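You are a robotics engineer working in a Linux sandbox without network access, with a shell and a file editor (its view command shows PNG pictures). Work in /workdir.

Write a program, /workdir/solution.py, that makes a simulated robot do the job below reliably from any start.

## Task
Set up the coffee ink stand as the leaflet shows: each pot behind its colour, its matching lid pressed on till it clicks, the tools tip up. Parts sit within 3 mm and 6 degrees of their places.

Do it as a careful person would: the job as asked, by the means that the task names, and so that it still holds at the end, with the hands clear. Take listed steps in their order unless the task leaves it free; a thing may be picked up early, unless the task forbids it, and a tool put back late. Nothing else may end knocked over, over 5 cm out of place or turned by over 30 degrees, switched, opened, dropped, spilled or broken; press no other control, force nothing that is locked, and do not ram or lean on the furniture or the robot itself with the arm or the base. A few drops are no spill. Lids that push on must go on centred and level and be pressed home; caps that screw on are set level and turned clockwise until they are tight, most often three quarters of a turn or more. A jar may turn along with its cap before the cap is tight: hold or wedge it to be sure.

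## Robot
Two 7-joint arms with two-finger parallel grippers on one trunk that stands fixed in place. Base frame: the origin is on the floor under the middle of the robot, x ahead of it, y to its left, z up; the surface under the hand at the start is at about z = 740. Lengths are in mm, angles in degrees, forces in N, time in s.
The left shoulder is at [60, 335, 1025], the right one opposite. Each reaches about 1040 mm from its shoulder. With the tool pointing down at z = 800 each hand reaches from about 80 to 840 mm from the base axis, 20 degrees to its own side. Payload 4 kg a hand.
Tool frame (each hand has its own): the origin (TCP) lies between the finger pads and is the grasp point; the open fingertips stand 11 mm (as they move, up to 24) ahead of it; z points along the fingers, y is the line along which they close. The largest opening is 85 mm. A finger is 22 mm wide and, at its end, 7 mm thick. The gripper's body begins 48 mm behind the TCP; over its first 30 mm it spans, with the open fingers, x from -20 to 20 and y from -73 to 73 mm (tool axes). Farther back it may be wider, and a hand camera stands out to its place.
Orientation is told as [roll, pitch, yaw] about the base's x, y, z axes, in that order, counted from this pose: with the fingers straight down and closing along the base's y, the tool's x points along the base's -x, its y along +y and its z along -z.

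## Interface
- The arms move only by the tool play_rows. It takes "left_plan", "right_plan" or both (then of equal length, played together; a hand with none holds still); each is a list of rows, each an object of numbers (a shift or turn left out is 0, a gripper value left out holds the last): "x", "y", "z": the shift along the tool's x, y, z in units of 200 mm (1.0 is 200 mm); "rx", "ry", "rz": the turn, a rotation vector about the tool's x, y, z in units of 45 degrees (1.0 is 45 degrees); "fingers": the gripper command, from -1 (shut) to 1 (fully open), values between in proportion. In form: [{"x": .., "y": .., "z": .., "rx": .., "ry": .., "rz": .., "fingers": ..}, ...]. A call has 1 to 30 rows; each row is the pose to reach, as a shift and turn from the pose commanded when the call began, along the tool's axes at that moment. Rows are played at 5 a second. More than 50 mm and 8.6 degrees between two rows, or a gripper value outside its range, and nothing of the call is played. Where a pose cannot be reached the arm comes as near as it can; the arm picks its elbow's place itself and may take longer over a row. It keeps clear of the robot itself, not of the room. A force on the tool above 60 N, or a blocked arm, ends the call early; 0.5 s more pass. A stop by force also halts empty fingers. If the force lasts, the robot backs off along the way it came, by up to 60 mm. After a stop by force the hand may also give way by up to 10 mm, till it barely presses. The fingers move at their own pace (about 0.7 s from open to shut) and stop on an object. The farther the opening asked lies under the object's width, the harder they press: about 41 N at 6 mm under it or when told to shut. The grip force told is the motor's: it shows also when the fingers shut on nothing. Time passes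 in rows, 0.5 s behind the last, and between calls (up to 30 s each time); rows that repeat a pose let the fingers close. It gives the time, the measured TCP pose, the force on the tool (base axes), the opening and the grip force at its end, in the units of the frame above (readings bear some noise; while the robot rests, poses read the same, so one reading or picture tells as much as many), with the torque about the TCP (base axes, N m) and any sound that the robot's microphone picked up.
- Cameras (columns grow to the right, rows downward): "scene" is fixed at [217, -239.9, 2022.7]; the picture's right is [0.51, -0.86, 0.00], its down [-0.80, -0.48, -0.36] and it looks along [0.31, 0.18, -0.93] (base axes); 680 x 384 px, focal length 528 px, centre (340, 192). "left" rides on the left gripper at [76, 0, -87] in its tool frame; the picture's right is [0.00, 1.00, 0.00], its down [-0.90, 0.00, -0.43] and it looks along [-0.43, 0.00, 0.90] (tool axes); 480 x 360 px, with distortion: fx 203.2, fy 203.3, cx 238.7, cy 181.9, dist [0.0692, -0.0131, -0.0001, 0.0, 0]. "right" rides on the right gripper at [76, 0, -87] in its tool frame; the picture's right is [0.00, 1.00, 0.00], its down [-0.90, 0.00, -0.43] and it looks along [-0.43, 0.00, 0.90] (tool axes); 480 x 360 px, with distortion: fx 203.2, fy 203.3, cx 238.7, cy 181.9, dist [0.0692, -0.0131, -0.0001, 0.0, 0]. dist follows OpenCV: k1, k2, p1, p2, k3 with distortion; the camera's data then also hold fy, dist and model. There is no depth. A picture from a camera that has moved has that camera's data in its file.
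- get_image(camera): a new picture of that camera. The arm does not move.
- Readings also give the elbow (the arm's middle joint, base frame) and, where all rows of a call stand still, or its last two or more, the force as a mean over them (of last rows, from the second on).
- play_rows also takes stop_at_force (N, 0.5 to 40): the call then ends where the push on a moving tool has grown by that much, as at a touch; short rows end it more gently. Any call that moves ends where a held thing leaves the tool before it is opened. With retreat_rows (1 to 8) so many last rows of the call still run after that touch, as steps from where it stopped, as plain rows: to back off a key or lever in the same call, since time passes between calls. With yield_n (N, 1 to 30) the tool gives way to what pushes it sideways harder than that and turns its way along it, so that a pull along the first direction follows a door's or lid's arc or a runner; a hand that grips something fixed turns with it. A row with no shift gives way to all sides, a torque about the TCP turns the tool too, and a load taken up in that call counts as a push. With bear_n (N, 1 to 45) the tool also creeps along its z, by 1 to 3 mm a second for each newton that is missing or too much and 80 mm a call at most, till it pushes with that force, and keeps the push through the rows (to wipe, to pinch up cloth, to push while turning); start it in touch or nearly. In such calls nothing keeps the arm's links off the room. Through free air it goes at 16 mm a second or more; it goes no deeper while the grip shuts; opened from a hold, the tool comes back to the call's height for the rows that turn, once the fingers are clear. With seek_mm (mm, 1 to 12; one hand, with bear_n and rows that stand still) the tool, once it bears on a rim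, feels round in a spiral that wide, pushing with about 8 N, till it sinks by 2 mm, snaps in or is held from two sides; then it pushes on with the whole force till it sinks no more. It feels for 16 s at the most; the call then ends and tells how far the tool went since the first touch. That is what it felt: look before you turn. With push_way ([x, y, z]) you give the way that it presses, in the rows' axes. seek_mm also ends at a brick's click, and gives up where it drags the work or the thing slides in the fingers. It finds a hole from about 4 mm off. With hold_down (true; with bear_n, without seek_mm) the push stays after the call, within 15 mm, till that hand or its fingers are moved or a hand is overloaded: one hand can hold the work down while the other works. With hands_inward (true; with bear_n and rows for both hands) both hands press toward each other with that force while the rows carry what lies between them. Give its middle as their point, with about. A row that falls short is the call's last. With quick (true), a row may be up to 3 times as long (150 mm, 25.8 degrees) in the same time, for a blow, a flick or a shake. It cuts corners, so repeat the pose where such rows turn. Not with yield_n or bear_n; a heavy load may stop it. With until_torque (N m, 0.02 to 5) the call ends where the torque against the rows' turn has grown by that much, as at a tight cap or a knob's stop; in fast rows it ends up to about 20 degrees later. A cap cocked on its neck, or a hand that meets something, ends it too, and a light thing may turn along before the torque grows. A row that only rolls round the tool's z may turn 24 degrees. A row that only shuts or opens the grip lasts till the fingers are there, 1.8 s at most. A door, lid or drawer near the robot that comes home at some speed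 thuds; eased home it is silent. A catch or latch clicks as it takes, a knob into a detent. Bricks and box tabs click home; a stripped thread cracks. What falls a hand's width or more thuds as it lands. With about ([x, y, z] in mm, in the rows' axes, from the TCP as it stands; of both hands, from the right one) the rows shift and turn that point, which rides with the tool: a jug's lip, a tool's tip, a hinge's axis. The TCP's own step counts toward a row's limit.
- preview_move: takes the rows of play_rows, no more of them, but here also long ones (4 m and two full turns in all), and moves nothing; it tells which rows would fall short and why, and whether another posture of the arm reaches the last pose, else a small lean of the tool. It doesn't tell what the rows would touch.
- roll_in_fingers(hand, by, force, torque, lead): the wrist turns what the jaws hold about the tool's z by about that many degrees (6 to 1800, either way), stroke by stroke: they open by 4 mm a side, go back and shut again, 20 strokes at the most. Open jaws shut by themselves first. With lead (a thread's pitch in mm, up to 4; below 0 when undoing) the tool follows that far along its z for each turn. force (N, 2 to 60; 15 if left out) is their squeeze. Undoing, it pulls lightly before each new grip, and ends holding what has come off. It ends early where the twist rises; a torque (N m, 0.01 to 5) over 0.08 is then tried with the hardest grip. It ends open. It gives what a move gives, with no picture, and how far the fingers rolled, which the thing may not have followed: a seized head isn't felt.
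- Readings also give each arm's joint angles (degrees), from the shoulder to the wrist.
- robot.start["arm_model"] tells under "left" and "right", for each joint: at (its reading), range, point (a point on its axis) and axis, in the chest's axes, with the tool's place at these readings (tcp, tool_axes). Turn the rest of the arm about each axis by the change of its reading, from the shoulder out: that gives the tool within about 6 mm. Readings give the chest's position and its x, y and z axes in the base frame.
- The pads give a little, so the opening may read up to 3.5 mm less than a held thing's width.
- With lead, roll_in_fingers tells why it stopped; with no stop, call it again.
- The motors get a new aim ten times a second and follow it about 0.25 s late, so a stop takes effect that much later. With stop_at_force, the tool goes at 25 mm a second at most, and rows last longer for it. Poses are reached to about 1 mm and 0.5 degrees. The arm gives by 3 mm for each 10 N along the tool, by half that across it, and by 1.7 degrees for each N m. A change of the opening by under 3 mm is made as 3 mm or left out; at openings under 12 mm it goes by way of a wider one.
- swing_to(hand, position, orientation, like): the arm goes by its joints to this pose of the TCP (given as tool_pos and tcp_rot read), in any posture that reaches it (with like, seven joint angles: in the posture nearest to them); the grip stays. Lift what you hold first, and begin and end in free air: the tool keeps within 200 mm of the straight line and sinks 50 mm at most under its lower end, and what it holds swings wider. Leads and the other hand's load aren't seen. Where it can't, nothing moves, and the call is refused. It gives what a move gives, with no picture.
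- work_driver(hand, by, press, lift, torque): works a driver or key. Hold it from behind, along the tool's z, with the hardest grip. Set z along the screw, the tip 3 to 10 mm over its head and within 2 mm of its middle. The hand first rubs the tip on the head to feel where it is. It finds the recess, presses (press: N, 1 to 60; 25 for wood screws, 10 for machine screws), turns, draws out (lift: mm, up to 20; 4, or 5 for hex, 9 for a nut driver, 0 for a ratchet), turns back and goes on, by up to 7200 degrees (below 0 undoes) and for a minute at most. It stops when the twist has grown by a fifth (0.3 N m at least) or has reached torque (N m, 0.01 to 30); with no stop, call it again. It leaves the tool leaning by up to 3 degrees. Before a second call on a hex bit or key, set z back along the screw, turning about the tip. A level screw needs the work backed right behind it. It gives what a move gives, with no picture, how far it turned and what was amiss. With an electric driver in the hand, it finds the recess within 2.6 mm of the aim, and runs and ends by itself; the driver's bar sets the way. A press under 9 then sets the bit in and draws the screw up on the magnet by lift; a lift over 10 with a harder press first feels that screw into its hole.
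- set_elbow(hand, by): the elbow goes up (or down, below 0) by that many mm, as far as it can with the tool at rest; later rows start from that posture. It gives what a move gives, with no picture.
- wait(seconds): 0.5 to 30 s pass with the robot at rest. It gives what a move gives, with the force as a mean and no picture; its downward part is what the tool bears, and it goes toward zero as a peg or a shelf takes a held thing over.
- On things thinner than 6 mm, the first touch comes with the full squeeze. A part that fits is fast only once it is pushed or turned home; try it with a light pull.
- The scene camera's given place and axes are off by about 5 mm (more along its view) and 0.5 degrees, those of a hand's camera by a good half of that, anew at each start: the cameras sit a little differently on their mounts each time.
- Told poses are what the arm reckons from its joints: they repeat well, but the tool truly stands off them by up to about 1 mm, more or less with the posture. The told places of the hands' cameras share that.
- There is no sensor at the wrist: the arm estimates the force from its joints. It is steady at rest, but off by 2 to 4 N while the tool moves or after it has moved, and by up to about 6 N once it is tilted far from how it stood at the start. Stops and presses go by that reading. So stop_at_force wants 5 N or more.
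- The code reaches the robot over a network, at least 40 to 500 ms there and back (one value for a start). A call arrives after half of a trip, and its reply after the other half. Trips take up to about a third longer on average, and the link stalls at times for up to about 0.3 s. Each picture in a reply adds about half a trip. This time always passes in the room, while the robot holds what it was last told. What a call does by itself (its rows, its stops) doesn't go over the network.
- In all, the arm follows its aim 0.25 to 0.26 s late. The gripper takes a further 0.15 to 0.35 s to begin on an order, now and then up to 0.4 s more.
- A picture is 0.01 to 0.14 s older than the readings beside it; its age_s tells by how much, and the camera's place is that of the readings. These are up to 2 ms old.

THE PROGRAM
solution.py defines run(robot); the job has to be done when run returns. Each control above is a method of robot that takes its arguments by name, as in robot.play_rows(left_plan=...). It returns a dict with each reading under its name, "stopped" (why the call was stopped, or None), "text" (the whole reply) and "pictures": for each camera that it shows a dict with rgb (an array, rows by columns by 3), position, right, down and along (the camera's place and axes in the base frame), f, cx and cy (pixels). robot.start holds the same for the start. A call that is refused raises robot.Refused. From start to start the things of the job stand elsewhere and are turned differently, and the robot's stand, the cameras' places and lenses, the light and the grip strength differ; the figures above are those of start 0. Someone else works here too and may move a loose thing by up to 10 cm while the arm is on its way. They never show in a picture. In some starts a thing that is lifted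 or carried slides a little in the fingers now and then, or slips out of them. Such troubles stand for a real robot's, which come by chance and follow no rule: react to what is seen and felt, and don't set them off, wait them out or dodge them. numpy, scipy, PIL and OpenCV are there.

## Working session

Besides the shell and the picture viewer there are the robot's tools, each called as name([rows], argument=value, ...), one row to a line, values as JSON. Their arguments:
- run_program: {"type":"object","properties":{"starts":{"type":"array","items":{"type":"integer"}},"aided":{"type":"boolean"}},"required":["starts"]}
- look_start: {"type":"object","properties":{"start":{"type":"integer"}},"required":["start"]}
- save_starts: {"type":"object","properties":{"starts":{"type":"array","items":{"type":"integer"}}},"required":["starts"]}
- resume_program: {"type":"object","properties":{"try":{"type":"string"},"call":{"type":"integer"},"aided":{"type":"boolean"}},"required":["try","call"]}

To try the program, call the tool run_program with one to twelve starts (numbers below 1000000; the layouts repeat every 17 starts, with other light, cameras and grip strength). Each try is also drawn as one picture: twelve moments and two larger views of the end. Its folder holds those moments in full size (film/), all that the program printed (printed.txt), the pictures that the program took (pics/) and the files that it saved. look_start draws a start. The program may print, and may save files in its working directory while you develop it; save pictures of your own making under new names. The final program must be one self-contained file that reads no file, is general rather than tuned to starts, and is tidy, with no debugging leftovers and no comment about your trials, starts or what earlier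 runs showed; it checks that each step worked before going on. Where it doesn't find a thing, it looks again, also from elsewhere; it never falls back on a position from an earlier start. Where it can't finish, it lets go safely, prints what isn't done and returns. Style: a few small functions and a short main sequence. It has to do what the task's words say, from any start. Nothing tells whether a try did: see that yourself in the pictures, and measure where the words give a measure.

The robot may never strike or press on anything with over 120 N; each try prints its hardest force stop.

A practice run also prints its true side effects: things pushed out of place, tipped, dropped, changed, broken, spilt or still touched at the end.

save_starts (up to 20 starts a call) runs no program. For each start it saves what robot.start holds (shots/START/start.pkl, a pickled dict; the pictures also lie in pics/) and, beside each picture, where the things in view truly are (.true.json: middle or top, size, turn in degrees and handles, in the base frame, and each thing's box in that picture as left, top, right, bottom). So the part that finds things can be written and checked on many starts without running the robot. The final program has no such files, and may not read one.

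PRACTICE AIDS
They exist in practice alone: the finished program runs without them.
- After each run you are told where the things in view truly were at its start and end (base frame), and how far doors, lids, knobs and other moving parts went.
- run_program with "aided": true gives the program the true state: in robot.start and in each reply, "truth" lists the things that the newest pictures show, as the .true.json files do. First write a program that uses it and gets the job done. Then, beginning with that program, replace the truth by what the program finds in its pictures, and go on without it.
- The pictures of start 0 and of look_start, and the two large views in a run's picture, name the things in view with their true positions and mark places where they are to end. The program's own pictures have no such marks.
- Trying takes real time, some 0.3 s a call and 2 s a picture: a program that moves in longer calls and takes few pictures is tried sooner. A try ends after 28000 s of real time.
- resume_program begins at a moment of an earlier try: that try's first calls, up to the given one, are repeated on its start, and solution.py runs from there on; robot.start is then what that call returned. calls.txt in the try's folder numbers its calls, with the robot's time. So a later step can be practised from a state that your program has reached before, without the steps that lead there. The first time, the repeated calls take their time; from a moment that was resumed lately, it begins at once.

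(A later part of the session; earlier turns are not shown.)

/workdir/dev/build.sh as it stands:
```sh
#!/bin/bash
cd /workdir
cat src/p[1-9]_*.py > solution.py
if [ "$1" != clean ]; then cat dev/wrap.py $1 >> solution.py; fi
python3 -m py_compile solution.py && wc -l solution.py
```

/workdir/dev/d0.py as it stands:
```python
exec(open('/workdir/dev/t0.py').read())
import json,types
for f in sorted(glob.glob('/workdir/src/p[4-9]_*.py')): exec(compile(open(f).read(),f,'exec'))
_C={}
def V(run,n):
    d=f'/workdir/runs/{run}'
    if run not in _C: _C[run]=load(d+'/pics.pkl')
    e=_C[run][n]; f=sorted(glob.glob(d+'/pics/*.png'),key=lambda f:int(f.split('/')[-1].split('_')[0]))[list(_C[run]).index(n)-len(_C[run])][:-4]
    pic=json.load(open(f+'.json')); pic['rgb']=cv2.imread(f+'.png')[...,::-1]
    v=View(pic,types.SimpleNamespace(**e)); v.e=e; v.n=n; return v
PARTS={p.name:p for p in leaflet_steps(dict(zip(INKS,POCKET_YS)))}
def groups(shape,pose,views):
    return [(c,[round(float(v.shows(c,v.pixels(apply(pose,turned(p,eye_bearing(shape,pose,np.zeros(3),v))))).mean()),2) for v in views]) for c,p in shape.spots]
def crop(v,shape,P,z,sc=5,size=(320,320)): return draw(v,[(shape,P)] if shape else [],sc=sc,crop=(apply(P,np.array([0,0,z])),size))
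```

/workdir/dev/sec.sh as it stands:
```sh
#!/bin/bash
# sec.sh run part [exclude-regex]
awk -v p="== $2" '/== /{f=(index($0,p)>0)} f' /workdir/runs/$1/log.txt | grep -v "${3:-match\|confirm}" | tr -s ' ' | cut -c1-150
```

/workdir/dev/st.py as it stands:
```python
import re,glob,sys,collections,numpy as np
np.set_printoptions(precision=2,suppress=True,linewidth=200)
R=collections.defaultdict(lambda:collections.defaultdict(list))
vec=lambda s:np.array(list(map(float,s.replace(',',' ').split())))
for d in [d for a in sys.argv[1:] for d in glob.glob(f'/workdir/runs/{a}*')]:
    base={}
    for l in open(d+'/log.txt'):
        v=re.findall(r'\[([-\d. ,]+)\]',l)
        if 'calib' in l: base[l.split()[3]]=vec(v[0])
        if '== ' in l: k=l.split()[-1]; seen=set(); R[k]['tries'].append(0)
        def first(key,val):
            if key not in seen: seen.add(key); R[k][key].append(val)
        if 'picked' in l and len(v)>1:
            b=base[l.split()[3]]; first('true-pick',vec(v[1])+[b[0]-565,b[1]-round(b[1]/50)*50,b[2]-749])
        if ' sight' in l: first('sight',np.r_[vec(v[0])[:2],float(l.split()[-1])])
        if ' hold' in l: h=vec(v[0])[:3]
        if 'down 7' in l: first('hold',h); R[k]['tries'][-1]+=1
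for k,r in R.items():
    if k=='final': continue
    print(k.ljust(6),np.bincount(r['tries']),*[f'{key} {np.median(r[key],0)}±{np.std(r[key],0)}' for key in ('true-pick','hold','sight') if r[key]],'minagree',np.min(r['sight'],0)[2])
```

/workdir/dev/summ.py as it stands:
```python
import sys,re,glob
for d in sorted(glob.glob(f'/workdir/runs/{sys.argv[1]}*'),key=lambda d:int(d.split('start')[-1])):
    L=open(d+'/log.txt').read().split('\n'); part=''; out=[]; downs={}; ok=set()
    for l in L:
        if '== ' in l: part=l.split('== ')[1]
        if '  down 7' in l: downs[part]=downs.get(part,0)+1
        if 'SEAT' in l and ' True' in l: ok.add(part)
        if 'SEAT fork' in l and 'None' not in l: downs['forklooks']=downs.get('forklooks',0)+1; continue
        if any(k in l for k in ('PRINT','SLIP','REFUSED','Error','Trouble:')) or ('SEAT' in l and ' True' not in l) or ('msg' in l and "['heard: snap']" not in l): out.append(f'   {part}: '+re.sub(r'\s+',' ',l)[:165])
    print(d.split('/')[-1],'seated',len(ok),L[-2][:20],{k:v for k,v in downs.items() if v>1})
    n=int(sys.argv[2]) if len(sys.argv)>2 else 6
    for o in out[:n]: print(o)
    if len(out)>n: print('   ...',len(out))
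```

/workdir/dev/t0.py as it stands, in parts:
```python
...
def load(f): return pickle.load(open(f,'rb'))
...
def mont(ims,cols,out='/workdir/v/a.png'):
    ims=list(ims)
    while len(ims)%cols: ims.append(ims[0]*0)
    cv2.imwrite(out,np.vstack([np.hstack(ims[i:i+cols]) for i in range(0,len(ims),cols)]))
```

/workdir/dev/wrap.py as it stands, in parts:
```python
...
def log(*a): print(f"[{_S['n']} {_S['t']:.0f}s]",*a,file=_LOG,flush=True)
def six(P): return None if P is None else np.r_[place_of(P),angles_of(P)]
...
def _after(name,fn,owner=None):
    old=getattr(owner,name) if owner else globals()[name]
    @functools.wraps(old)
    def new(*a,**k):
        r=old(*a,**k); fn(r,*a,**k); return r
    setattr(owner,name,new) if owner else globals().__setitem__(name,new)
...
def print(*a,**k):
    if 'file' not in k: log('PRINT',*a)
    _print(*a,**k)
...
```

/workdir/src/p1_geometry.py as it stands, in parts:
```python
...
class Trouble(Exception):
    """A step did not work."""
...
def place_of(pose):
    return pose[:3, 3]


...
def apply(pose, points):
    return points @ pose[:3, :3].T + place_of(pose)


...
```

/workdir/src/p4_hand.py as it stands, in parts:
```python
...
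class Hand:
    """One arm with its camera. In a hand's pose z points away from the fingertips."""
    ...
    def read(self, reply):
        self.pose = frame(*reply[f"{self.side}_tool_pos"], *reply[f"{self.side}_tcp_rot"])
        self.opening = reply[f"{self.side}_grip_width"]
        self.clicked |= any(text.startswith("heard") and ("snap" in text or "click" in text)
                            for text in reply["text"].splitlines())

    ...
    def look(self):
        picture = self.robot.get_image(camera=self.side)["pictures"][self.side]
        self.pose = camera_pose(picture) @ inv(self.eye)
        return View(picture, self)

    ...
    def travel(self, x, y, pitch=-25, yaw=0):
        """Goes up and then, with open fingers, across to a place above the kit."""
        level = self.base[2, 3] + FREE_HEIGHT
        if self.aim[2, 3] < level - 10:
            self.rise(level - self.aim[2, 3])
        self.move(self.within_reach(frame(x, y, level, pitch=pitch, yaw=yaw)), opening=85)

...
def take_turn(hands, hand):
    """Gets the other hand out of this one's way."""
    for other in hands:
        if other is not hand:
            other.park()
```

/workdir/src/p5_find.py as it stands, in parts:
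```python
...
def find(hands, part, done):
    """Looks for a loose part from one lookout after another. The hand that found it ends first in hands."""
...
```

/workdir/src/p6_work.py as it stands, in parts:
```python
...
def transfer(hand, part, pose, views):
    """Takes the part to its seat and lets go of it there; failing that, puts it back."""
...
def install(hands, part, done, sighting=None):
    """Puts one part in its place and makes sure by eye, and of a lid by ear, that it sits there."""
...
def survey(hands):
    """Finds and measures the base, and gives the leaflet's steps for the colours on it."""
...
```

run_program(starts=[17,18,19,20,21,22,23,24], aided=true)

```text
start 17: the program ran to its end; ended at 780 s after 641 calls; force stops 0; side effects: none; picture: runs/025_start17/film.png
truly, at the start (base frame, mm): pale coffee ink pot middle [615.0, 170.0, 768.0], turned -90.0 degrees; light coffee ink pot middle [535.0, 90.0, 768.0], turned -90.0 degrees; strong coffee ink pot middle [535.0, 170.0, 768.0], turned -90.0 degrees; dark coffee ink pot middle [596.0, 83.0, 768.0], turned 35.0 degrees; rail post middle [695.0, 80.0, 784.0], turned -90.0 degrees; rail post middle [695.0, 20.0, 784.0], turned -90.0 degrees; tool rail middle [760.0, 50.0, 762.0], turned -90.0 degrees; inking fork middle [695.0, -290.0, 825.0], turned -90.0 degrees; wash brush middle [695.0, -220.0, 828.0], turned -90.0 degrees; dip pen middle [695.0, -160.0, 826.0], turned -90.0 degrees; pot lid middle [535.0, -370.0, 755.0], turned -90.0 degrees; pot lid middle [615.0, -370.0, 755.0], turned -90.0 degrees; pot lid middle [615.0, -290.0, 755.0], turned -90.0 degrees; pot lid middle [535.0, -290.0, 755.0], turned -90.0 degrees; ink stand base middle [565.0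, -100.0, 760.0], turned -90.0 degrees; ink stand project board middle [635.0, -100.0, 764.0], turned -90.0 degrees
truly, at the end (base frame, mm): pale coffee ink pot middle [542.0, -17.0, 776.0], turned -84.0 degrees; light coffee ink pot middle [542.0, -73.0, 776.0], turned -89.0 degrees; strong coffee ink pot middle [542.0, -128.0, 776.0], turned -91.0 degrees; dark coffee ink pot middle [542.0, -183.0, 776.0], turned 34.0 degrees; rail post middle [600.0, -8.0, 792.0], turned -90.0 degrees; rail post middle [600.0, -192.0, 792.0], turned -90.0 degrees; tool rail middle [600.0, -100.0, 818.0], turned -90.0 degrees; inking fork middle [601.0, -53.0, 833.0], turned -90.0 degrees; wash brush middle [600.0, -100.0, 836.0], turned -90.0 degrees; dip pen middle [599.0, -148.0, 834.0], turned -90.0 degrees; pot lid middle [542.0, -17.0, 794.0], turned -90.0 degrees; pot lid middle [542.0, -73.0, 794.0], turned -90.0 degrees; pot lid middle [542.0, -128.0, 794.0], turned -90.0 degrees; pot lid middle [542.0, -183.0, 794.0], turned -90.0 degrees; yellow t-shirt middle [669.0, -633.0, 774.0], its own corners (two of the hem, then the upper outer ends) [[738.0, -633.0, 742.0], [681.0, -633.0, 741.0], [641.0, -539.0, 741.0], [728.0, -715.0, 745.0]], the middle of its top edge [578.0, -627.0, 741.0], 21% lying open; ink stand base middle [566.0, -100.0, 760.0], turned -90.0 degrees
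The stand is set up.

start 18: the program ran to its end; ended at 734 s after 655 calls; force stops 0; side effects: none; picture: runs/025_start18/film.png
truly, at the start (base frame, mm): pale coffee ink pot middle [615.0, 270.0, 768.0], turned -90.0 degrees; light coffee ink pot middle [549.0, 190.0, 768.0], turned 165.0 degrees; strong coffee ink pot middle [535.0, 270.0, 768.0], turned -90.0 degrees; dark coffee ink pot middle [630.0, 209.0, 768.0], turned -56.0 degrees; rail post middle [695.0, 180.0, 784.0], turned -90.0 degrees; rail post middle [695.0, 120.0, 784.0], turned -90.0 degrees; tool rail middle [760.0, 150.0, 762.0], turned -90.0 degrees; inking fork middle [695.0, -190.0, 825.0], turned -90.0 degrees; wash brush middle [695.0, -120.0, 828.0], turned -90.0 degrees; dip pen middle [695.0, -60.0, 826.0], turned -90.0 degrees; pot lid middle [535.0, -270.0, 755.0], turned -90.0 degrees; pot lid middle [615.0, -270.0, 755.0], turned -90.0 degrees; pot lid middle [615.0, -190.0, 755.0], turned -90.0 degrees; pot lid middle [535.0, -190.0, 755.0], turned -90.0 degrees; ink stand base middle [565.0, 0.0, 760.0], turned -90.0 degrees; ink stand project board middle [635.0, 0.0, 764.0], turned -90.0 degrees
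truly, at the end (base frame, mm): strong coffee ink pot middle [542.0, -27.0, 776.0], turned -91.0 degrees; dark coffee ink pot middle [542.0, -81.0, 776.0], turned -57.0 degrees; rail post middle [600.0, 92.0, 792.0], turned -90.0 degrees; rail post middle [600.0, -91.0, 792.0], turned -90.0 degrees; tool rail middle [600.0, 1.0, 818.0], turned -90.0 degrees; inking fork middle [601.0, 49.0, 833.0], turned -90.0 degrees; wash brush middle [599.0, 1.0, 836.0], turned -90.0 degrees; dip pen middle [599.0, -47.0, 834.0], turned -90.0 degrees; pot lid middle [542.0, 83.0, 794.0], turned -90.0 degrees; pot lid middle [542.0, 28.0, 794.0], turned -90.0 degrees; pot lid middle [542.0, -27.0, 794.0], turned -90.0 degrees; pot lid middle [542.0, -81.0, 794.0], turned -90.0 degrees; yellow t-shirt middle [669.0, -533.0, 774.0], its own corners (two of the hem, then the upper outer ends) [[738.0, -533.0, 742.0], [681.0, -533.0, 741.0], [641.0, -439.0, 741.0], [728.0, -615.0, 745.0]], the middle of its top edge [578.0, -527.0, 741.0], 21% lying open; ink stand base middle [566.0, 1.0, 760.0], turned -90.0 degrees
The stand is set up.

start 19: the program ran to its end; ended at 852 s after 672 calls; force stops 0; side effects: none; picture: runs/025_start19/film.png
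truly, at the start (base frame, mm): pale coffee ink pot middle [615.0, 270.0, 768.0], turned -90.0 degrees; light coffee ink pot middle [516.0, 187.0, 768.0], turned -164.0 degrees; strong coffee ink pot middle [535.0, 270.0, 768.0], turned -90.0 degrees; dark coffee ink pot middle [615.0, 190.0, 768.0], turned -90.0 degrees; rail post middle [695.0, 180.0, 784.0], turned -90.0 degrees; rail post middle [695.0, 120.0, 784.0], turned -90.0 degrees; tool rail middle [760.0, 150.0, 762.0], turned -90.0 degrees; inking fork middle [695.0, -190.0, 825.0], turned -90.0 degrees; wash brush middle [695.0, -120.0, 828.0], turned -90.0 degrees; dip pen middle [695.0, -60.0, 826.0], turned -90.0 degrees; pot lid middle [535.0, -270.0, 755.0], turned -90.0 degrees; pot lid middle [615.0, -270.0, 755.0], turned -90.0 degrees; pot lid middle [611.0, -206.0, 755.0], turned -171.0 degrees; pot lid middle [535.0, -190.0, 755.0], turned -90.0 degrees; ink stand base middle [565.0, 0.0, 760.0], turned -90.0 degrees; ink stand project board middle [635.0, 0.0, 764.0], turned -90.0 degrees
truly, at the end (base frame, mm): pale coffee ink pot middle [542.0, 82.0, 776.0], turned -90.0 degrees; light coffee ink pot middle [542.0, 28.0, 776.0], turned -164.0 degrees; strong coffee ink pot middle [542.0, -28.0, 776.0], turned -90.0 degrees; dark coffee ink pot middle [541.0, -82.0, 776.0], turned -90.0 degrees; rail post middle [600.0, 92.0, 792.0], turned -90.0 degrees; rail post middle [599.0, -92.0, 792.0], turned -90.0 degrees; tool rail middle [599.0, 0.0, 818.0], turned -90.0 degrees; inking fork middle [600.0, 49.0, 833.0], turned -90.0 degrees; wash brush middle [599.0, 0.0, 836.0], turned -90.0 degrees; dip pen middle [599.0, -48.0, 834.0], turned -90.0 degrees; pot lid middle [542.0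, 82.0, 795.0], turned -90.0 degrees; pot lid middle [542.0, 28.0, 794.0], turned -90.0 degrees; pot lid middle [542.0, -28.0, 794.0], turned -171.0 degrees; pot lid middle [541.0, -82.0, 794.0], turned -90.0 degrees; yellow t-shirt middle [669.0, -533.0, 774.0], its own corners (two of the hem, then the upper outer ends) [[738.0, -533.0, 742.0], [681.0, -533.0, 741.0], [641.0, -439.0, 741.0], [728.0, -615.0, 745.0]], the middle of its top edge [578.0, -527.0, 741.0], 21% lying open; ink stand base middle [565.0, 0.0, 760.0], turned -90.0 degrees
The stand is set up.

start 20: the program ran to its end; ended at 741 s after 669 calls; force stops 0; side effects: none; picture: runs/025_start20/film.png
truly, at the start (base frame, mm): pale coffee ink pot middle [615.0, 120.0, 768.0], turned -90.0 degrees; light coffee ink pot middle [516.0, 54.0, 768.0], turned 113.0 degrees; strong coffee ink pot middle [535.0, 120.0, 768.0], turned -90.0 degrees; dark coffee ink pot middle [610.0, 54.0, 768.0], turned -118.0 degrees; rail post middle [695.0, 30.0, 784.0], turned -90.0 degrees; rail post middle [695.0, -30.0, 784.0], turned -90.0 degrees; tool rail middle [760.0, 0.0, 762.0], turned -90.0 degrees; inking fork middle [695.0, -340.0, 825.0], turned -90.0 degrees; wash brush middle [695.0, -270.0, 828.0], turned -90.0 degrees; dip pen middle [695.0, -210.0, 826.0], turned -90.0 degrees; pot lid middle [535.0, -420.0, 755.0], turned -90.0 degrees; pot lid middle [615.0, -420.0, 755.0], turned -90.0 degrees; pot lid middle [615.0, -340.0, 755.0], turned -90.0 degrees; pot lid middle [535.0, -340.0, 755.0], turned -90.0 degrees; ink stand base middle [565.0, -150.0, 760.0], turned -90.0 degrees; ink stand project board middle [635.0, -150.0, 764.0], turned -90.0 degrees
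truly, at the end (base frame, mm): strong coffee ink pot middle [542.0, -178.0, 776.0], turned -90.0 degrees; dark coffee ink pot middle [542.0, -233.0, 776.0], turned -117.0 degrees; rail post middle [600.0, -243.0, 792.0], turned -90.0 degrees; rail post middle [600.0, -59.0, 792.0], turned -90.0 degrees; tool rail middle [600.0, -151.0, 818.0], turned -90.0 degrees; inking fork middle [600.0, -102.0, 833.0], turned -89.0 degrees; wash brush middle [600.0, -151.0, 836.0], turned -90.0 degrees; dip pen middle [600.0, -199.0, 834.0], turned -90.0 degrees; pot lid middle [542.0, -68.0, 794.0], turned -90.0 degrees; pot lid middle [541.0, -123.0, 794.0], turned -90.0 degrees; pot lid middle [542.0, -178.0, 795.0], turned -90.0 degrees; pot lid middle [542.0, -233.0, 794.0], turned -90.0 degrees; yellow t-shirt middle [669.0, -683.0, 774.0], its own corners (two of the hem, then the upper outer ends) [[738.0, -683.0, 742.0], [681.0, -683.0, 741.0], [641.0, -589.0, 741.0], [728.0, -765.0, 745.0]], the middle of its top edge [578.0, -677.0, 741.0], 21% lying open; ink stand base middle [566.0, -150.0, 760.0], turned -90.0 degrees
The stand is set up.

start 21: the program ran to its end; ended at 761 s after 667 calls; force stops 0; side effects: none; picture: runs/025_start21/film.png
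truly, at the start (base frame, mm): pale coffee ink pot middle [615.0, 270.0, 768.0], turned -90.0 degrees; light coffee ink pot middle [535.0, 190.0, 768.0], turned -90.0 degrees; strong coffee ink pot middle [535.0, 270.0, 768.0], turned -90.0 degrees; dark coffee ink pot middle [615.0, 190.0, 768.0], turned -90.0 degrees; rail post middle [695.0, 180.0, 784.0], turned -90.0 degrees; rail post middle [695.0, 120.0, 784.0], turned -90.0 degrees; tool rail middle [760.0, 150.0, 762.0], turned -90.0 degrees; inking fork middle [695.0, -190.0, 825.0], turned -90.0 degrees; wash brush middle [695.0, -120.0, 828.0], turned -90.0 degrees; dip pen middle [695.0, -60.0, 826.0], turned -90.0 degrees; pot lid middle [535.0, -270.0, 755.0], turned -90.0 degrees; pot lid middle [598.0, -263.0, 755.0], turned -87.0 degrees; pot lid middle [615.0, -190.0, 755.0], turned -90.0 degrees; pot lid middle [515.0, -177.0, 755.0], turned 127.0 degrees; ink stand base middle [565.0, 0.0, 760.0], turned -90.0 degrees; ink stand project board middle [635.0, 0.0, 764.0], turned -90.0 degrees
truly, at the end (base frame, mm): pale coffee ink pot middle [542.0, 84.0, 776.0], turned -89.0 degrees; light coffee ink pot middle [541.0, 28.0, 776.0], turned -88.0 degrees; strong coffee ink pot middle [542.0, -27.0, 776.0], turned -97.0 degrees; dark coffee ink pot middle [541.0, -82.0, 776.0], turned -90.0 degrees; rail post middle [600.0, 93.0, 792.0], turned -90.0 degrees; rail post middle [600.0, -91.0, 792.0], turned -90.0 degrees; tool rail middle [601.0, 1.0, 818.0], turned -90.0 degrees; inking fork middle [602.0, 48.0, 833.0], turned -90.0 degrees; wash brush middle [600.0, 1.0, 836.0], turned -90.0 degrees; dip pen middle [600.0, -47.0, 834.0], turned -90.0 degrees; pot lid middle [542.0,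 84.0, 794.0], turned -80.0 degrees; pot lid middle [541.0, 28.0, 794.0], turned -87.0 degrees; pot lid middle [542.0, -27.0, 794.0], turned -90.0 degrees; pot lid middle [541.0, -82.0, 794.0], turned 132.0 degrees; yellow t-shirt middle [669.0, -533.0, 774.0], its own corners (two of the hem, then the upper outer ends) [[738.0, -533.0, 742.0], [681.0, -533.0, 741.0], [641.0, -439.0, 741.0], [728.0, -615.0, 745.0]], the middle of its top edge [578.0, -527.0, 741.0], 21% lying open; ink stand base middle [566.0, 1.0, 760.0], turned -90.0 degrees
yellow pot: the yellow pot is no longer where it was; looking again
The stand is set up.

start 22: the program ran to its end; ended at 835 s after 660 calls; force stops 0; side effects: none; picture: runs/025_start22/film.png
truly, at the start (base frame, mm): pale coffee ink pot middle [615.0, 270.0, 768.0], turned -90.0 degrees; light coffee ink pot middle [535.0, 190.0, 768.0], turned -90.0 degrees; strong coffee ink pot middle [535.0, 270.0, 768.0], turned -90.0 degrees; dark coffee ink pot middle [615.0, 170.0, 768.0], turned 107.0 degrees; rail post middle [695.0, 180.0, 784.0], turned -90.0 degrees; rail post middle [695.0, 120.0, 784.0], turned -90.0 degrees; tool rail middle [760.0, 150.0, 762.0], turned -90.0 degrees; inking fork middle [695.0, -190.0, 825.0], turned -90.0 degrees; wash brush middle [695.0, -120.0, 828.0], turned -90.0 degrees; dip pen middle [695.0, -60.0, 826.0], turned -90.0 degrees; pot lid middle [535.0, -270.0, 755.0], turned -90.0 degrees; pot lid middle [615.0, -270.0, 755.0], turned -90.0 degrees; pot lid middle [615.0, -190.0, 755.0], turned -90.0 degrees; pot lid middle [524.0, -171.0, 755.0], turned 179.0 degrees; ink stand base middle [565.0, 0.0, 760.0], turned -90.0 degrees; ink stand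 project board middle [635.0, 0.0, 764.0], turned -90.0 degrees
truly, at the end (base frame, mm): pale coffee ink pot middle [542.0, 83.0, 776.0], turned -90.0 degrees; light coffee ink pot middle [542.0, 28.0, 776.0], turned -90.0 degrees; strong coffee ink pot middle [542.0, -27.0, 776.0], turned -90.0 degrees; dark coffee ink pot middle [542.0, -82.0, 776.0], turned 105.0 degrees; rail post middle [600.0, 93.0, 792.0], turned -90.0 degrees; rail post middle [600.0, -91.0, 792.0], turned -90.0 degrees; tool rail middle [599.0, 0.0, 818.0], turned -90.0 degrees; inking fork middle [597.0, 49.0, 833.0], turned -90.0 degrees; wash brush middle [599.0, 0.0, 836.0], turned -90.0 degrees; dip pen middle [600.0, -48.0, 834.0], turned -90.0 degrees; pot lid middle [542.0, 83.0, 794.0], turned -90.0 degrees; pot lid middle [542.0, 28.0, 794.0], turned -90.0 degrees; pot lid middle [542.0, -27.0, 794.0], turned -90.0 degrees; pot lid middle [542.0, -82.0, 794.0], turned 179.0 degrees; yellow t-shirt middle [669.0, -533.0, 774.0], its own corners (two of the hem, then the upper outer ends) [[738.0, -533.0, 742.0], [681.0, -533.0, 741.0], [641.0, -439.0, 741.0], [728.0, -615.0, 745.0]], the middle of its top edge [578.0, -527.0, 741.0], 21% lying open; ink stand base middle [565.0, 0.0, 760.0], turned -90.0 degrees
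The stand is set up.

start 23: the program ran to its end; ended at 903 s after 654 calls; force stops 0; side effects: none; picture: runs/025_start23/film.png
truly, at the start (base frame, mm): pale coffee ink pot middle [615.0, 270.0, 768.0], turned -90.0 degrees; light coffee ink pot middle [535.0, 190.0, 768.0], turned -90.0 degrees; strong coffee ink pot middle [535.0, 270.0, 768.0], turned -90.0 degrees; dark coffee ink pot middle [615.0, 190.0, 768.0], turned -90.0 degrees; rail post middle [695.0, 180.0, 784.0], turned -90.0 degrees; rail post middle [695.0, 120.0, 784.0], turned -90.0 degrees; tool rail middle [760.0, 150.0, 762.0], turned -90.0 degrees; inking fork middle [695.0, -190.0, 825.0], turned -90.0 degrees; wash brush middle [695.0, -120.0, 828.0], turned -90.0 degrees; dip pen middle [695.0, -60.0, 826.0], turned -90.0 degrees; pot lid middle [535.0, -270.0, 755.0], turned -90.0 degrees; pot lid middle [615.0, -270.0, 755.0], turned -90.0 degrees; pot lid middle [596.0, -189.0, 755.0], turned 19.0 degrees; pot lid middle [535.0, -190.0, 755.0], turned -90.0 degrees; ink stand base middle [565.0, 0.0, 760.0], turned -90.0 degrees; ink stand project board middle [635.0, 0.0, 764.0], turned -90.0 degrees
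truly, at the end (base frame, mm): pale coffee ink pot middle [542.0, 83.0, 776.0], turned -90.0 degrees; light coffee ink pot middle [542.0, 28.0, 776.0], turned -92.0 degrees; strong coffee ink pot middle [542.0, -27.0, 776.0], turned -90.0 degrees; dark coffee ink pot middle [542.0, -82.0, 776.0], turned -90.0 degrees; rail post middle [665.0, 4.0, 757.0], turned -77.0 degrees; tool rail middle [600.0, 0.0, 800.0], turned -90.0 degrees; inking fork middle [695.0, -190.0, 825.0], turned -90.0 degrees; wash brush middle [695.0, -120.0, 828.0], turned -90.0 degrees; dip pen middle [695.0, -60.0, 826.0], turned -90.0 degrees; pot lid middle [542.0, 83.0, 794.0], turned -90.0 degrees; pot lid middle [542.0, 28.0, 794.0], turned -90.0 degrees; pot lid middle [542.0, -27.0, 794.0], turned 19.0 degrees; pot lid middle [542.0, -82.0, 794.0], turned -90.0 degrees; yellow t-shirt middle [669.0, -533.0, 774.0], its own corners (two of the hem, then the upper outer ends) [[738.0, -533.0, 742.0], [681.0, -533.0, 741.0], [641.0, -439.0, 741.0], [728.0, -615.0, 745.0]], the middle of its top edge [578.0, -527.0, 741.0], 21% lying open; ink stand base middle [565.0, 0.0, 760.0], turned -90.0 degrees
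orange pot: the orange pot is no longer where it was; looking again
right post: the left arm fell short (stopped in row 7 (left hand): the held thing left the tool); looking again
Stopped: the rail was not found.
Not in place: rail, pen, brush, fork.

start 24: the program ran to its end; ended at 1002 s after 729 calls; force stops 0; side effects: none; picture: runs/025_start24/film.png
truly, at the start (base frame, mm): pale coffee ink pot middle [606.0, 186.0, 768.0], turned 179.0 degrees; light coffee ink pot middle [535.0, 90.0, 768.0], turned -90.0 degrees; strong coffee ink pot middle [535.0, 170.0, 768.0], turned -90.0 degrees; dark coffee ink pot middle [615.0, 90.0, 768.0], turned -90.0 degrees; rail post middle [695.0, 80.0, 784.0], turned -90.0 degrees; rail post middle [695.0, 20.0, 784.0], turned -90.0 degrees; tool rail middle [760.0, 50.0, 762.0], turned -90.0 degrees; inking fork middle [695.0, -290.0, 825.0], turned -90.0 degrees; wash brush middle [695.0, -220.0, 828.0], turned -90.0 degrees; dip pen middle [695.0, -160.0, 826.0], turned -90.0 degrees; pot lid middle [535.0, -370.0, 755.0], turned -90.0 degrees; pot lid middle [615.0, -370.0, 755.0], turned -90.0 degrees; pot lid middle [615.0, -290.0, 755.0], turned -90.0 degrees; pot lid middle [517.0, -309.0, 755.0], turned 120.0 degrees; ink stand base middle [565.0, -100.0, 760.0], turned -90.0 degrees; ink stand project board middle [635.0, -100.0, 764.0], turned -90.0 degrees
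truly, at the end (base frame, mm): strong coffee ink pot middle [542.0, -127.0, 776.0], turned -95.0 degrees; dark coffee ink pot middle [542.0, -182.0, 776.0], turned -90.0 degrees; rail post middle [600.0, -7.0, 792.0], turned -90.0 degrees; rail post middle [600.0, -192.0, 792.0], turned -90.0 degrees; tool rail middle [600.0, -100.0, 818.0], turned -90.0 degrees; inking fork middle [600.0, -52.0, 833.0], turned -90.0 degrees; wash brush middle [600.0, -100.0, 836.0], turned -90.0 degrees; dip pen middle [600.0, -148.0, 834.0], turned -90.0 degrees; pot lid middle [542.0, -17.0, 794.0], turned -90.0 degrees; pot lid middle [542.0, -72.0, 794.0], turned -90.0 degrees; pot lid middle [542.0, -127.0, 794.0], turned -91.0 degrees; pot lid middle [542.0, -182.0, 794.0], turned 120.0 degrees; yellow t-shirt middle [669.0, -633.0, 774.0], its own corners (two of the hem, then the upper outer ends) [[738.0, -633.0, 742.0], [681.0, -633.0, 741.0], [641.0, -539.0, 741.0], [728.0, -715.0, 745.0]], the middle of its top edge [578.0, -627.0, 741.0], 21% lying open; ink stand base middle [566.0, -100.0, 760.0], turned -90.0 degrees
orange pot: the left arm fell short (stopped in row 5 (left hand): the held thing left the tool); looking again
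red lid: the red lid is no longer where it was; looking again
right post: the left arm fell short (stopped in row 5 (left hand): the held thing left the tool); looking again
The stand is set up.
```

```bash
cd /workdir; python3 dev/summ.py 025 0 | grep seated; python3 dev/st.py 025; dev/sec.sh 025_start23 "right post" "hold" | cut -d' ' -f1,3-; dev/sec.sh 025_start23 "left post" "hold"| cut -d' ' -f1,3- | head -8;  grep -h "SLIP\|left the" runs/025_start24/log.txt | grep -v PRINT | tr -s ' ' | cut -c1-170; grep "SEAT fork" runs/025_start22/log.txt
```

```text
025_start17 seated 15 [641 780s] end {'forklooks': 3}
025_start18 seated 15 [655 734s] end {'forklooks': 3}
025_start19 seated 15 [672 852s] end {'forklooks': 3}
025_start20 seated 15 [669 741s] end {'red pot': 2, 'forklooks': 3}
025_start21 seated 15 [667 761s] end {'forklooks': 3}
025_start22 seated 15 [660 834s] end {'forklooks': 5}
025_start23 seated 10 [654 903s] end {}
025_start24 seated 15 [729 1002s] end {'forklooks': 3}
pot    [ 0 31  1] true-pick [ 0.25  0.7  -0.25]±[0.21 0.44 0.23] hold [-0.1   0.25  0.15]±[0.06 0.41 0.27] sight [0.   0.   0.94]±[0.33 0.17 0.02] minagree 0.88
lid    [ 0 32] true-pick [-0.05  0.9  -0.05]±[0.41 0.92 0.29] hold [ 0.    0.95 -0.1 ]±[0.06 0.89 0.47] sight [ 0.45 -0.2   0.94]±[0.45 0.41 0.04] minagree 0.75
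post   [ 0 16] true-pick [ 0.1  0.8 -0.4]±[0.22 0.55 0.15] hold [ 0.    0.15 -0.1 ]±[0.05 0.49 0.25] sight [0.4 0.2 1. ]±[0.28 0.37 0.01] minagree 0.98
rail   [0 8] true-pick [ 0.1  0.2 -0.5]±[0.17 0.41 0.39] hold [-0.15 -0.1  -0.15]±[0.25 0.35 0.63] sight [ 0.35 -0.15  0.92]±[0.32 0.5  0.02] minagree 0.89
pen    [0 7] true-pick [-0.1 -0.1 -0.1]±[0.38 0.64 0.42] hold [ 0.   0.4 -0.4]±[0.   0.54 1.27] sight [ 0.8 -0.1  1. ]±[0.49 0.85 0.01] minagree 0.98
brush  [0 7] true-pick [-0.1  0.2 -0.1]±[0.4  0.96 0.44] hold [ 0.   0.3 -0.3]±[0.   0.49 0.35] sight [ 1.   -0.2   0.99]±[0.5  0.75 0.02] minagree 0.94
fork   [0 7] true-pick [ 0.3  0.6 -0.1]±[0.39 0.59 0.52] hold [ 0.   0.3 -0.2]±[0.03 0.53 1.04] sight [ 1.3  -0.1   0.98]±[0.58 0.79 0.02] minagree 0.93
[397 == right post
[399 match [ 637.8 -409.4 749.9 0. ] 0.68
[401 match [ 667.9 -409.4 749.9 0. ] 0.86
[405 confirm False [403, 405] score 0.62 [ 639.3 -432.4 749.9] [0.51, 0.53]
[408 match [708.6 119.8 750.1 0.3] 0.96
[412 confirm True [410, 412] score 1.0 [695.1 120.4 750. ] [0.97, 0.94]
[424 picked left [695.1 120.5 750. 0. -0.1 0.3] w 16.0 f 37.1 true-this [-0.1 -0.5 1. ] tilt 0
[429 msg left [633.8, -22.5, 845.2] ['stopped in row 7 (left hand): the held thing left the tool; the commanded pose is now the measured one']
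[429 SLIP post 4.7s after grip, at [633.8 -22.5 845.2] change [ 30.5 12.3 -74.7 90. -16. ] now [669.0, -10.0, 757.0] 90 -77.0 
[431 PRINT right post: the left arm fell short (stopped in row 7 (left hand): the held thing left the tool); looking again
[440 confirm False [438, 440] score 0.0 [602.7 -91.6 759.6] [0.35, 0.26]
[444 confirm False [442, 444] score 0.0 [601.2 -92.2 761.4] [0.36, 0.32]
[444 SEAT right post None False true-this [ 65.6 95.3 -10.7] tilt 90
[446 match [703.8 178.3 750.1 0.3] 0.96
[450 confirm True [448, 450] score 1.0 [695. 180.5 750.1] [0.97, 0.91]
[457 picked left [695. 180.5 750.1 0. -0.1 0.3] w 16.0 f 36.6 true-this [-0. -0.5 0.9] tilt 0
[463 sight 463 [ 0.1 -0.1 0. 0. 0. 0. ] 1.0
[468 down 7 True [ 0.1 -0.8 0.2] F [-0.6, 0.4, -0.5]
[475 confirm True [473, 475] score 0.94 [600.3 -91.9 757. ] [0.97, 0.97]
[475 SEAT right post [ 0.9 -0.4 -0.6 -0.2 0. 0. ] True true-this [ 0.6 -0.7 1.3] tilt 0
[475 == left post
[477 match [558.4 89. 749.8 0.3] 0.82
[481 confirm False [479, 481] score 0.63 [537.3 73.3 749.7] [0.47, 0.29]
[483 match [644.5 9.2 749.9 0.3] 0.64
[486 match [628.8 -73.4 749.8 0. ] 0.96
[490 confirm True [488, 490] score 1.0 [599.2 -91. 757. ] [0.96, 0.98]
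[503 picked right [598.9 -90.7 758.1 -0. 0. 0. ] w 16.0 f 37.0 true-this [ 1.1 -0.3 0.9] tilt 1
[509 sight 509 [ 0.6 0.3 0.4 -0. 0. 0. ] 1.0
[129 180s] msg left [530.4, 90.4, 845.8] ['stopped in row 5 (left hand): the held thing left the tool; the commanded pose is now the measured one']
[450 615s] msg left [689.3, 20.8, 847.8] ['stopped in row 5 (left hand): the held thing left the tool; the commanded pose is now the measured one']
[596 753s]   SEAT fork [ 1.7 -0.5  1.2 -0.1  0.4  0.4] False true-this [ 2.3  0.2 -0.2] tilt 0
[600 757s]   SEAT fork [ 1.7 -0.5  0.9 -0.1  0.4  0.1] False true-this [ 2.3  0.2 -0.2] tilt 0
[623 794s]   SEAT fork [ 2.4  1.2  1.   0.3 -2.8  2.1] True true-this [-1.8  0.5 -0.1] tilt 0
[627 798s]   SEAT fork [ 1.9  0.8  1.4  0.1 -2.7  1.6] True true-this [-1.8  0.5 -0.1] tilt 0
[659 830s]   SEAT fork [ 0.3  0.5  1.2 -0.1 -1.   0.5] True true-this [-1.8  0.5 -0.1] tilt 0
```

```bash
cd /workdir/dev; python3 - <<'E'
import pickle,glob
s=pickle.load(open(glob.glob('/workdir/shots/*/start.pkl')[0],'rb'))
for side in ('left','right'):
    m=s['arm_model'][side]; print(side,[(round(j['at']),j['range']) for j in (m['joints'] if 'joints' in m else m)])
E
cat > drop.py <<'E'

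# ======== development only: let go of parts on purpose
_D=dict(count=None,done=set(),rng=None,which=None)
def _arm(r,h,part,*a,**k):
    if _D['rng'] is None: _D['rng']=np.random.default_rng(int(abs(h.pose[0,3])*1000)+globals().get('_SEED',0))
    _D['count']=None
    if part.name not in _D['done'] and any(w in part.name for w in _WHICH): _D['done'].add(part.name); _D['count']=_D['rng'].choice([1,2,2,2,3])
_after('pick',_arm)
_move0=Hand.move
def _dropmove(h,goal,*a,**k):
    if _D['count'] is not None and _S['held']:
        if _D['count']==0:
            _D['count']=None; s=_D['rng'].uniform(0,.85); mid=h.aim.copy(); mid[:3,3]+=s*(goal[:3,3]-mid[:3,3])
            _move0(h,mid); _S['held']=None; log('  DROP at',place_of(inv(h.base)@mid))
            try: _move0(h,goal,opening=h.opening+25,step=25)
            finally: _move0(h,h.aim,opening=0)
            raise Trouble('dropped on purpose')
        _D['count']-=1
    return _move0(h,goal,*a,**k)
Hand.move=_dropmove
E
cat > x3.py <<'E'
_WHICH=('post','rail','pen','brush','fork')
def _run(robot):
    hands = [Hand(robot, "left"), Hand(robot, "right")]
    steps=survey(hands)[8:]; done=[]
    full=round(hands[0].base[1,3]/50)%2==0
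    for part in steps:
        if full and part.onto.kind is None:
            _D['done'].add(part.name); install(hands,part,done); done.append(part); continue
        _S['part']=part.name
        try: transfer(hands[0] if 0 else None,part,0,0) if 0 else (lambda s:transfer(hands[0],part,*s))(find(hands,part,done))
        except Trouble as t: log(part.name,t)
    _S['part']='over'
    for hand in hands:
        take_turn(hands,hand)
        for x,y in ((20,130),(110,130),(65,50)):
            hand.travel(*apply(hand.base,np.array([x,hand.sign*y,0]))[:2],pitch=0,yaw=90*hand.sign); hand.look()
            log(six(hand.pose))
        log([(t['name'],t['centre'],t['tilt'],t['yaw']) for t in _S['truth'] if t['name'].split()[-1] in _WHICH])
E
cat drop.py x3.py > _x.py; ./build.sh dev/_x.py
```

```text
996 solution.pyTraceback (most recent call last):
  File "<stdin>", line 4, in <module>
TypeError: string indices must be integers, not 'str'
```

run_program(starts=[17,18,20,27], aided=true)

```text
start 17: the program ran to its end; ended at 334 s after 265 calls; force stops 0; side effects: none; picture: runs/026_start17/film.png
truly, at the start (base frame, mm): pale coffee ink pot middle [615.0, 170.0, 768.0], turned -90.0 degrees; light coffee ink pot middle [535.0, 90.0, 768.0], turned -90.0 degrees; strong coffee ink pot middle [535.0, 170.0, 768.0], turned -90.0 degrees; dark coffee ink pot middle [596.0, 83.0, 768.0], turned 35.0 degrees; rail post middle [695.0, 80.0, 784.0], turned -90.0 degrees; rail post middle [695.0, 20.0, 784.0], turned -90.0 degrees; tool rail middle [760.0, 50.0, 762.0], turned -90.0 degrees; inking fork middle [695.0, -290.0, 825.0], turned -90.0 degrees; wash brush middle [695.0, -220.0, 828.0], turned -90.0 degrees; dip pen middle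 [695.0, -160.0, 826.0], turned -90.0 degrees; pot lid middle [535.0, -370.0, 755.0], turned -90.0 degrees; pot lid middle [615.0, -370.0, 755.0], turned -90.0 degrees; pot lid middle [615.0, -290.0, 755.0], turned -90.0 degrees; pot lid middle [535.0, -290.0, 755.0], turned -90.0 degrees; ink stand base middle [565.0, -100.0, 760.0], turned -90.0 degrees; ink stand project board middle [635.0, -100.0, 764.0], turned -90.0 degrees
truly, at the end (base frame, mm): pale coffee ink pot middle [615.0, 170.0, 768.0], turned -90.0 degrees; light coffee ink pot middle [535.0, 90.0, 768.0], turned -90.0 degrees; strong coffee ink pot middle [535.0, 170.0, 768.0], turned -90.0 degrees; dark coffee ink pot middle [596.0, 83.0, 768.0], turned 35.0 degrees; rail post middle [599.0, -8.0, 792.0], turned -90.0 degrees; rail post middle [600.0, -192.0, 792.0], turned -90.0 degrees; tool rail middle [599.0, -101.0, 818.0], turned -90.0 degrees; inking fork middle [675.0, -89.0, 788.0], turned -79.0 degrees; wash brush middle [645.0, -179.0, 765.0], turned 33.0 degrees; dip pen middle [711.0, -105.0, 754.0], turned -55.0 degrees; pot lid middle [535.0, -370.0, 755.0], turned -90.0 degrees; pot lid middle [615.0, -370.0, 755.0], turned -90.0 degrees; pot lid middle [615.0, -290.0, 755.0], turned -90.0 degrees; pot lid middle [535.0, -290.0, 755.0], turned -90.0 degrees; ink stand base middle [565.0, -100.0, 760.0], turned -90.0 degrees; ink stand project board middle [635.0, -100.0, 764.0], turned -90.0 degrees

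start 18: the program ran to its end; ended at 302 s after 251 calls; force stops 0; side effects: none; picture: runs/026_start18/film.png
truly, at the start (base frame, mm): pale coffee ink pot middle [615.0, 270.0, 768.0], turned -90.0 degrees; light coffee ink pot middle [549.0, 190.0, 768.0], turned 165.0 degrees; strong coffee ink pot middle [535.0, 270.0, 768.0], turned -90.0 degrees; dark coffee ink pot middle [630.0, 209.0, 768.0], turned -56.0 degrees; rail post middle [695.0, 180.0, 784.0], turned -90.0 degrees; rail post middle [695.0, 120.0, 784.0], turned -90.0 degrees; tool rail middle [760.0, 150.0, 762.0], turned -90.0 degrees; inking fork middle [695.0, -190.0, 825.0], turned -90.0 degrees; wash brush middle [695.0, -120.0, 828.0], turned -90.0 degrees; dip pen middle [695.0, -60.0, 826.0], turned -90.0 degrees; pot lid middle [535.0, -270.0, 755.0], turned -90.0 degrees; pot lid middle [615.0, -270.0, 755.0], turned -90.0 degrees; pot lid middle [615.0, -190.0, 755.0], turned -90.0 degrees; pot lid middle [535.0, -190.0, 755.0], turned -90.0 degrees; ink stand base middle [565.0, 0.0, 760.0], turned -90.0 degrees; ink stand project board middle [635.0, 0.0, 764.0], turned -90.0 degrees
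truly, at the end (base frame, mm): pale coffee ink pot middle [615.0, 270.0, 768.0], turned -90.0 degrees; light coffee ink pot middle [549.0, 190.0, 768.0], turned 165.0 degrees; strong coffee ink pot middle [535.0, 270.0, 768.0], turned -90.0 degrees; dark coffee ink pot middle [630.0, 209.0, 768.0], turned -56.0 degrees; rail post middle [599.0, 92.0, 792.0], turned -90.0 degrees; rail post middle [599.0, -92.0, 792.0], turned -90.0 degrees; tool rail middle [599.0, 0.0, 818.0], turned -90.0 degrees; inking fork middle [649.0, -56.0, 760.0], turned -3.0 degrees; wash brush middle [692.0, 35.0, 758.0], turned -56.0 degrees; dip pen middle [634.0, 37.0, 754.0], turned 177.0 degrees; pot lid middle [535.0, -270.0, 755.0], turned -90.0 degrees; pot lid middle [615.0, -270.0, 755.0], turned -90.0 degrees; pot lid middle [615.0, -190.0, 755.0], turned -90.0 degrees; pot lid middle [535.0, -190.0, 755.0], turned -90.0 degrees; ink stand base middle [565.0, 0.0, 760.0], turned -90.0 degrees; ink stand project board middle [635.0, 0.0, 764.0], turned -90.0 degrees

start 20: the program ran to its end; ended at 271 s after 225 calls; force stops 0; side effects: none; picture: runs/026_start20/film.png
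truly, at the start (base frame, mm): pale coffee ink pot middle [615.0, 120.0, 768.0], turned -90.0 degrees; light coffee ink pot middle [516.0, 54.0, 768.0], turned 113.0 degrees; strong coffee ink pot middle [535.0, 120.0, 768.0], turned -90.0 degrees; dark coffee ink pot middle [610.0, 54.0, 768.0], turned -118.0 degrees; rail post middle [695.0, 30.0, 784.0], turned -90.0 degrees; rail post middle [695.0, -30.0, 784.0], turned -90.0 degrees; tool rail middle [760.0, 0.0, 762.0], turned -90.0 degrees; inking fork middle [695.0, -340.0, 825.0], turned -90.0 degrees; wash brush middle [695.0, -270.0, 828.0], turned -90.0 degrees; dip pen middle [695.0, -210.0, 826.0], turned -90.0 degrees; pot lid middle [535.0, -420.0, 755.0], turned -90.0 degrees; pot lid middle [615.0, -420.0, 755.0], turned -90.0 degrees; pot lid middle [615.0, -340.0, 755.0], turned -90.0 degrees; pot lid middle [535.0, -340.0, 755.0], turned -90.0 degrees; ink stand base middle [565.0, -150.0, 760.0], turned -90.0 degrees; ink stand project board middle [635.0, -150.0, 764.0], turned -90.0 degrees
truly, at the end (base frame, mm): pale coffee ink pot middle [615.0, 120.0, 768.0], turned -90.0 degrees; light coffee ink pot middle [516.0, 54.0, 768.0], turned 113.0 degrees; strong coffee ink pot middle [535.0, 120.0, 768.0], turned -90.0 degrees; dark coffee ink pot middle [610.0, 54.0, 768.0], turned -118.0 degrees; rail post middle [599.0, -57.0, 792.0], turned -105.0 degrees; rail post middle [704.0, -169.0, 757.0], turned -65.0 degrees; tool rail middle [663.0, -2.0, 754.0], turned -89.0 degrees; inking fork middle [573.0, -108.0, 773.0], turned -96.0 degrees; wash brush middle [582.0, -146.0, 775.0], turned -94.0 degrees; dip pen middle [692.0, -127.0, 754.0], turned 155.0 degrees; pot lid middle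 [535.0, -420.0, 755.0], turned -90.0 degrees; pot lid middle [615.0, -420.0, 755.0], turned -90.0 degrees; pot lid middle [615.0, -340.0, 755.0], turned -90.0 degrees; pot lid middle [535.0, -340.0, 755.0], turned -90.0 degrees; ink stand base middle [565.0, -149.0, 760.0], turned -90.0 degrees; ink stand project board middle [635.0, -150.0, 764.0], turned -90.0 degrees

start 27: the program ran to its end; ended at 285 s after 223 calls; force stops 0; side effects: none; picture: runs/026_start27/film.png
truly, at the start (base frame, mm): pale coffee ink pot middle [615.0, 220.0, 768.0], turned -90.0 degrees; light coffee ink pot middle [525.0, 152.0, 768.0], turned -135.0 degrees; strong coffee ink pot middle [535.0, 220.0, 768.0], turned -90.0 degrees; dark coffee ink pot middle [629.0, 156.0, 768.0], turned -166.0 degrees; rail post middle [695.0, 130.0, 784.0], turned -90.0 degrees; rail post middle [695.0, 70.0, 784.0], turned -90.0 degrees; tool rail middle [760.0, 100.0, 762.0], turned -90.0 degrees; inking fork middle [695.0, -240.0, 825.0], turned -90.0 degrees; wash brush middle [695.0, -170.0, 828.0], turned -90.0 degrees; dip pen middle [695.0, -110.0, 826.0], turned -90.0 degrees; pot lid middle [535.0, -320.0, 755.0], turned -90.0 degrees; pot lid middle [615.0, -320.0, 755.0], turned -90.0 degrees; pot lid middle [615.0, -240.0, 755.0], turned -90.0 degrees; pot lid middle [535.0, -240.0, 755.0], turned -90.0 degrees; ink stand base middle [565.0, -50.0, 760.0], turned -90.0 degrees; ink stand project board middle [635.0, -50.0, 764.0], turned -90.0 degrees
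truly, at the end (base frame, mm): pale coffee ink pot middle [615.0, 220.0, 768.0], turned -90.0 degrees; light coffee ink pot middle [525.0, 152.0, 768.0], turned -135.0 degrees; strong coffee ink pot middle [535.0, 220.0, 768.0], turned -90.0 degrees; dark coffee ink pot middle [629.0, 157.0, 768.0], turned -165.0 degrees; rail post middle [630.0, 19.0, 757.0], turned -5.0 degrees; rail post middle [646.0, -74.0, 757.0], turned 179.0 degrees; tool rail middle [659.0, 27.0, 754.0], turned -83.0 degrees; inking fork middle [646.0, -239.0, 825.0], turned -90.0 degrees; wash brush middle [643.0, -124.0, 762.0], turned -28.0 degrees; dip pen middle [682.0, -65.0, 764.0], turned 154.0 degrees; pot lid middle [535.0, -320.0, 755.0], turned -90.0 degrees; pot lid middle [615.0, -320.0, 755.0], turned -90.0 degrees; pot lid middle [616.0, -240.0, 755.0], turned -90.0 degrees; pot lid middle [535.0, -240.0, 755.0], turned -90.0 degrees; ink stand base middle [565.0, -50.0, 760.0], turned -90.0 degrees; ink stand project board middle [635.0, -50.0, 764.0], turned -90.0 degrees
```

```bash
cd /workdir/dev; cat > d2.py <<'E'
exec(open('d0.py').read())
ims=[]
for k in (17,18,20,27):
    run=f'026_start{k}'; V(run,3); ns=[n for n,e in _C[run].items() if e['part']=='over']
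    for n in (ns[2],ns[5]): ims.append(V(run,n).rgb.astype(np.uint8)[::-1,::-1,::-1][100:,70:410].copy())
mont(ims,4)
E
python3 d2.py
```

```text
(no output)
```

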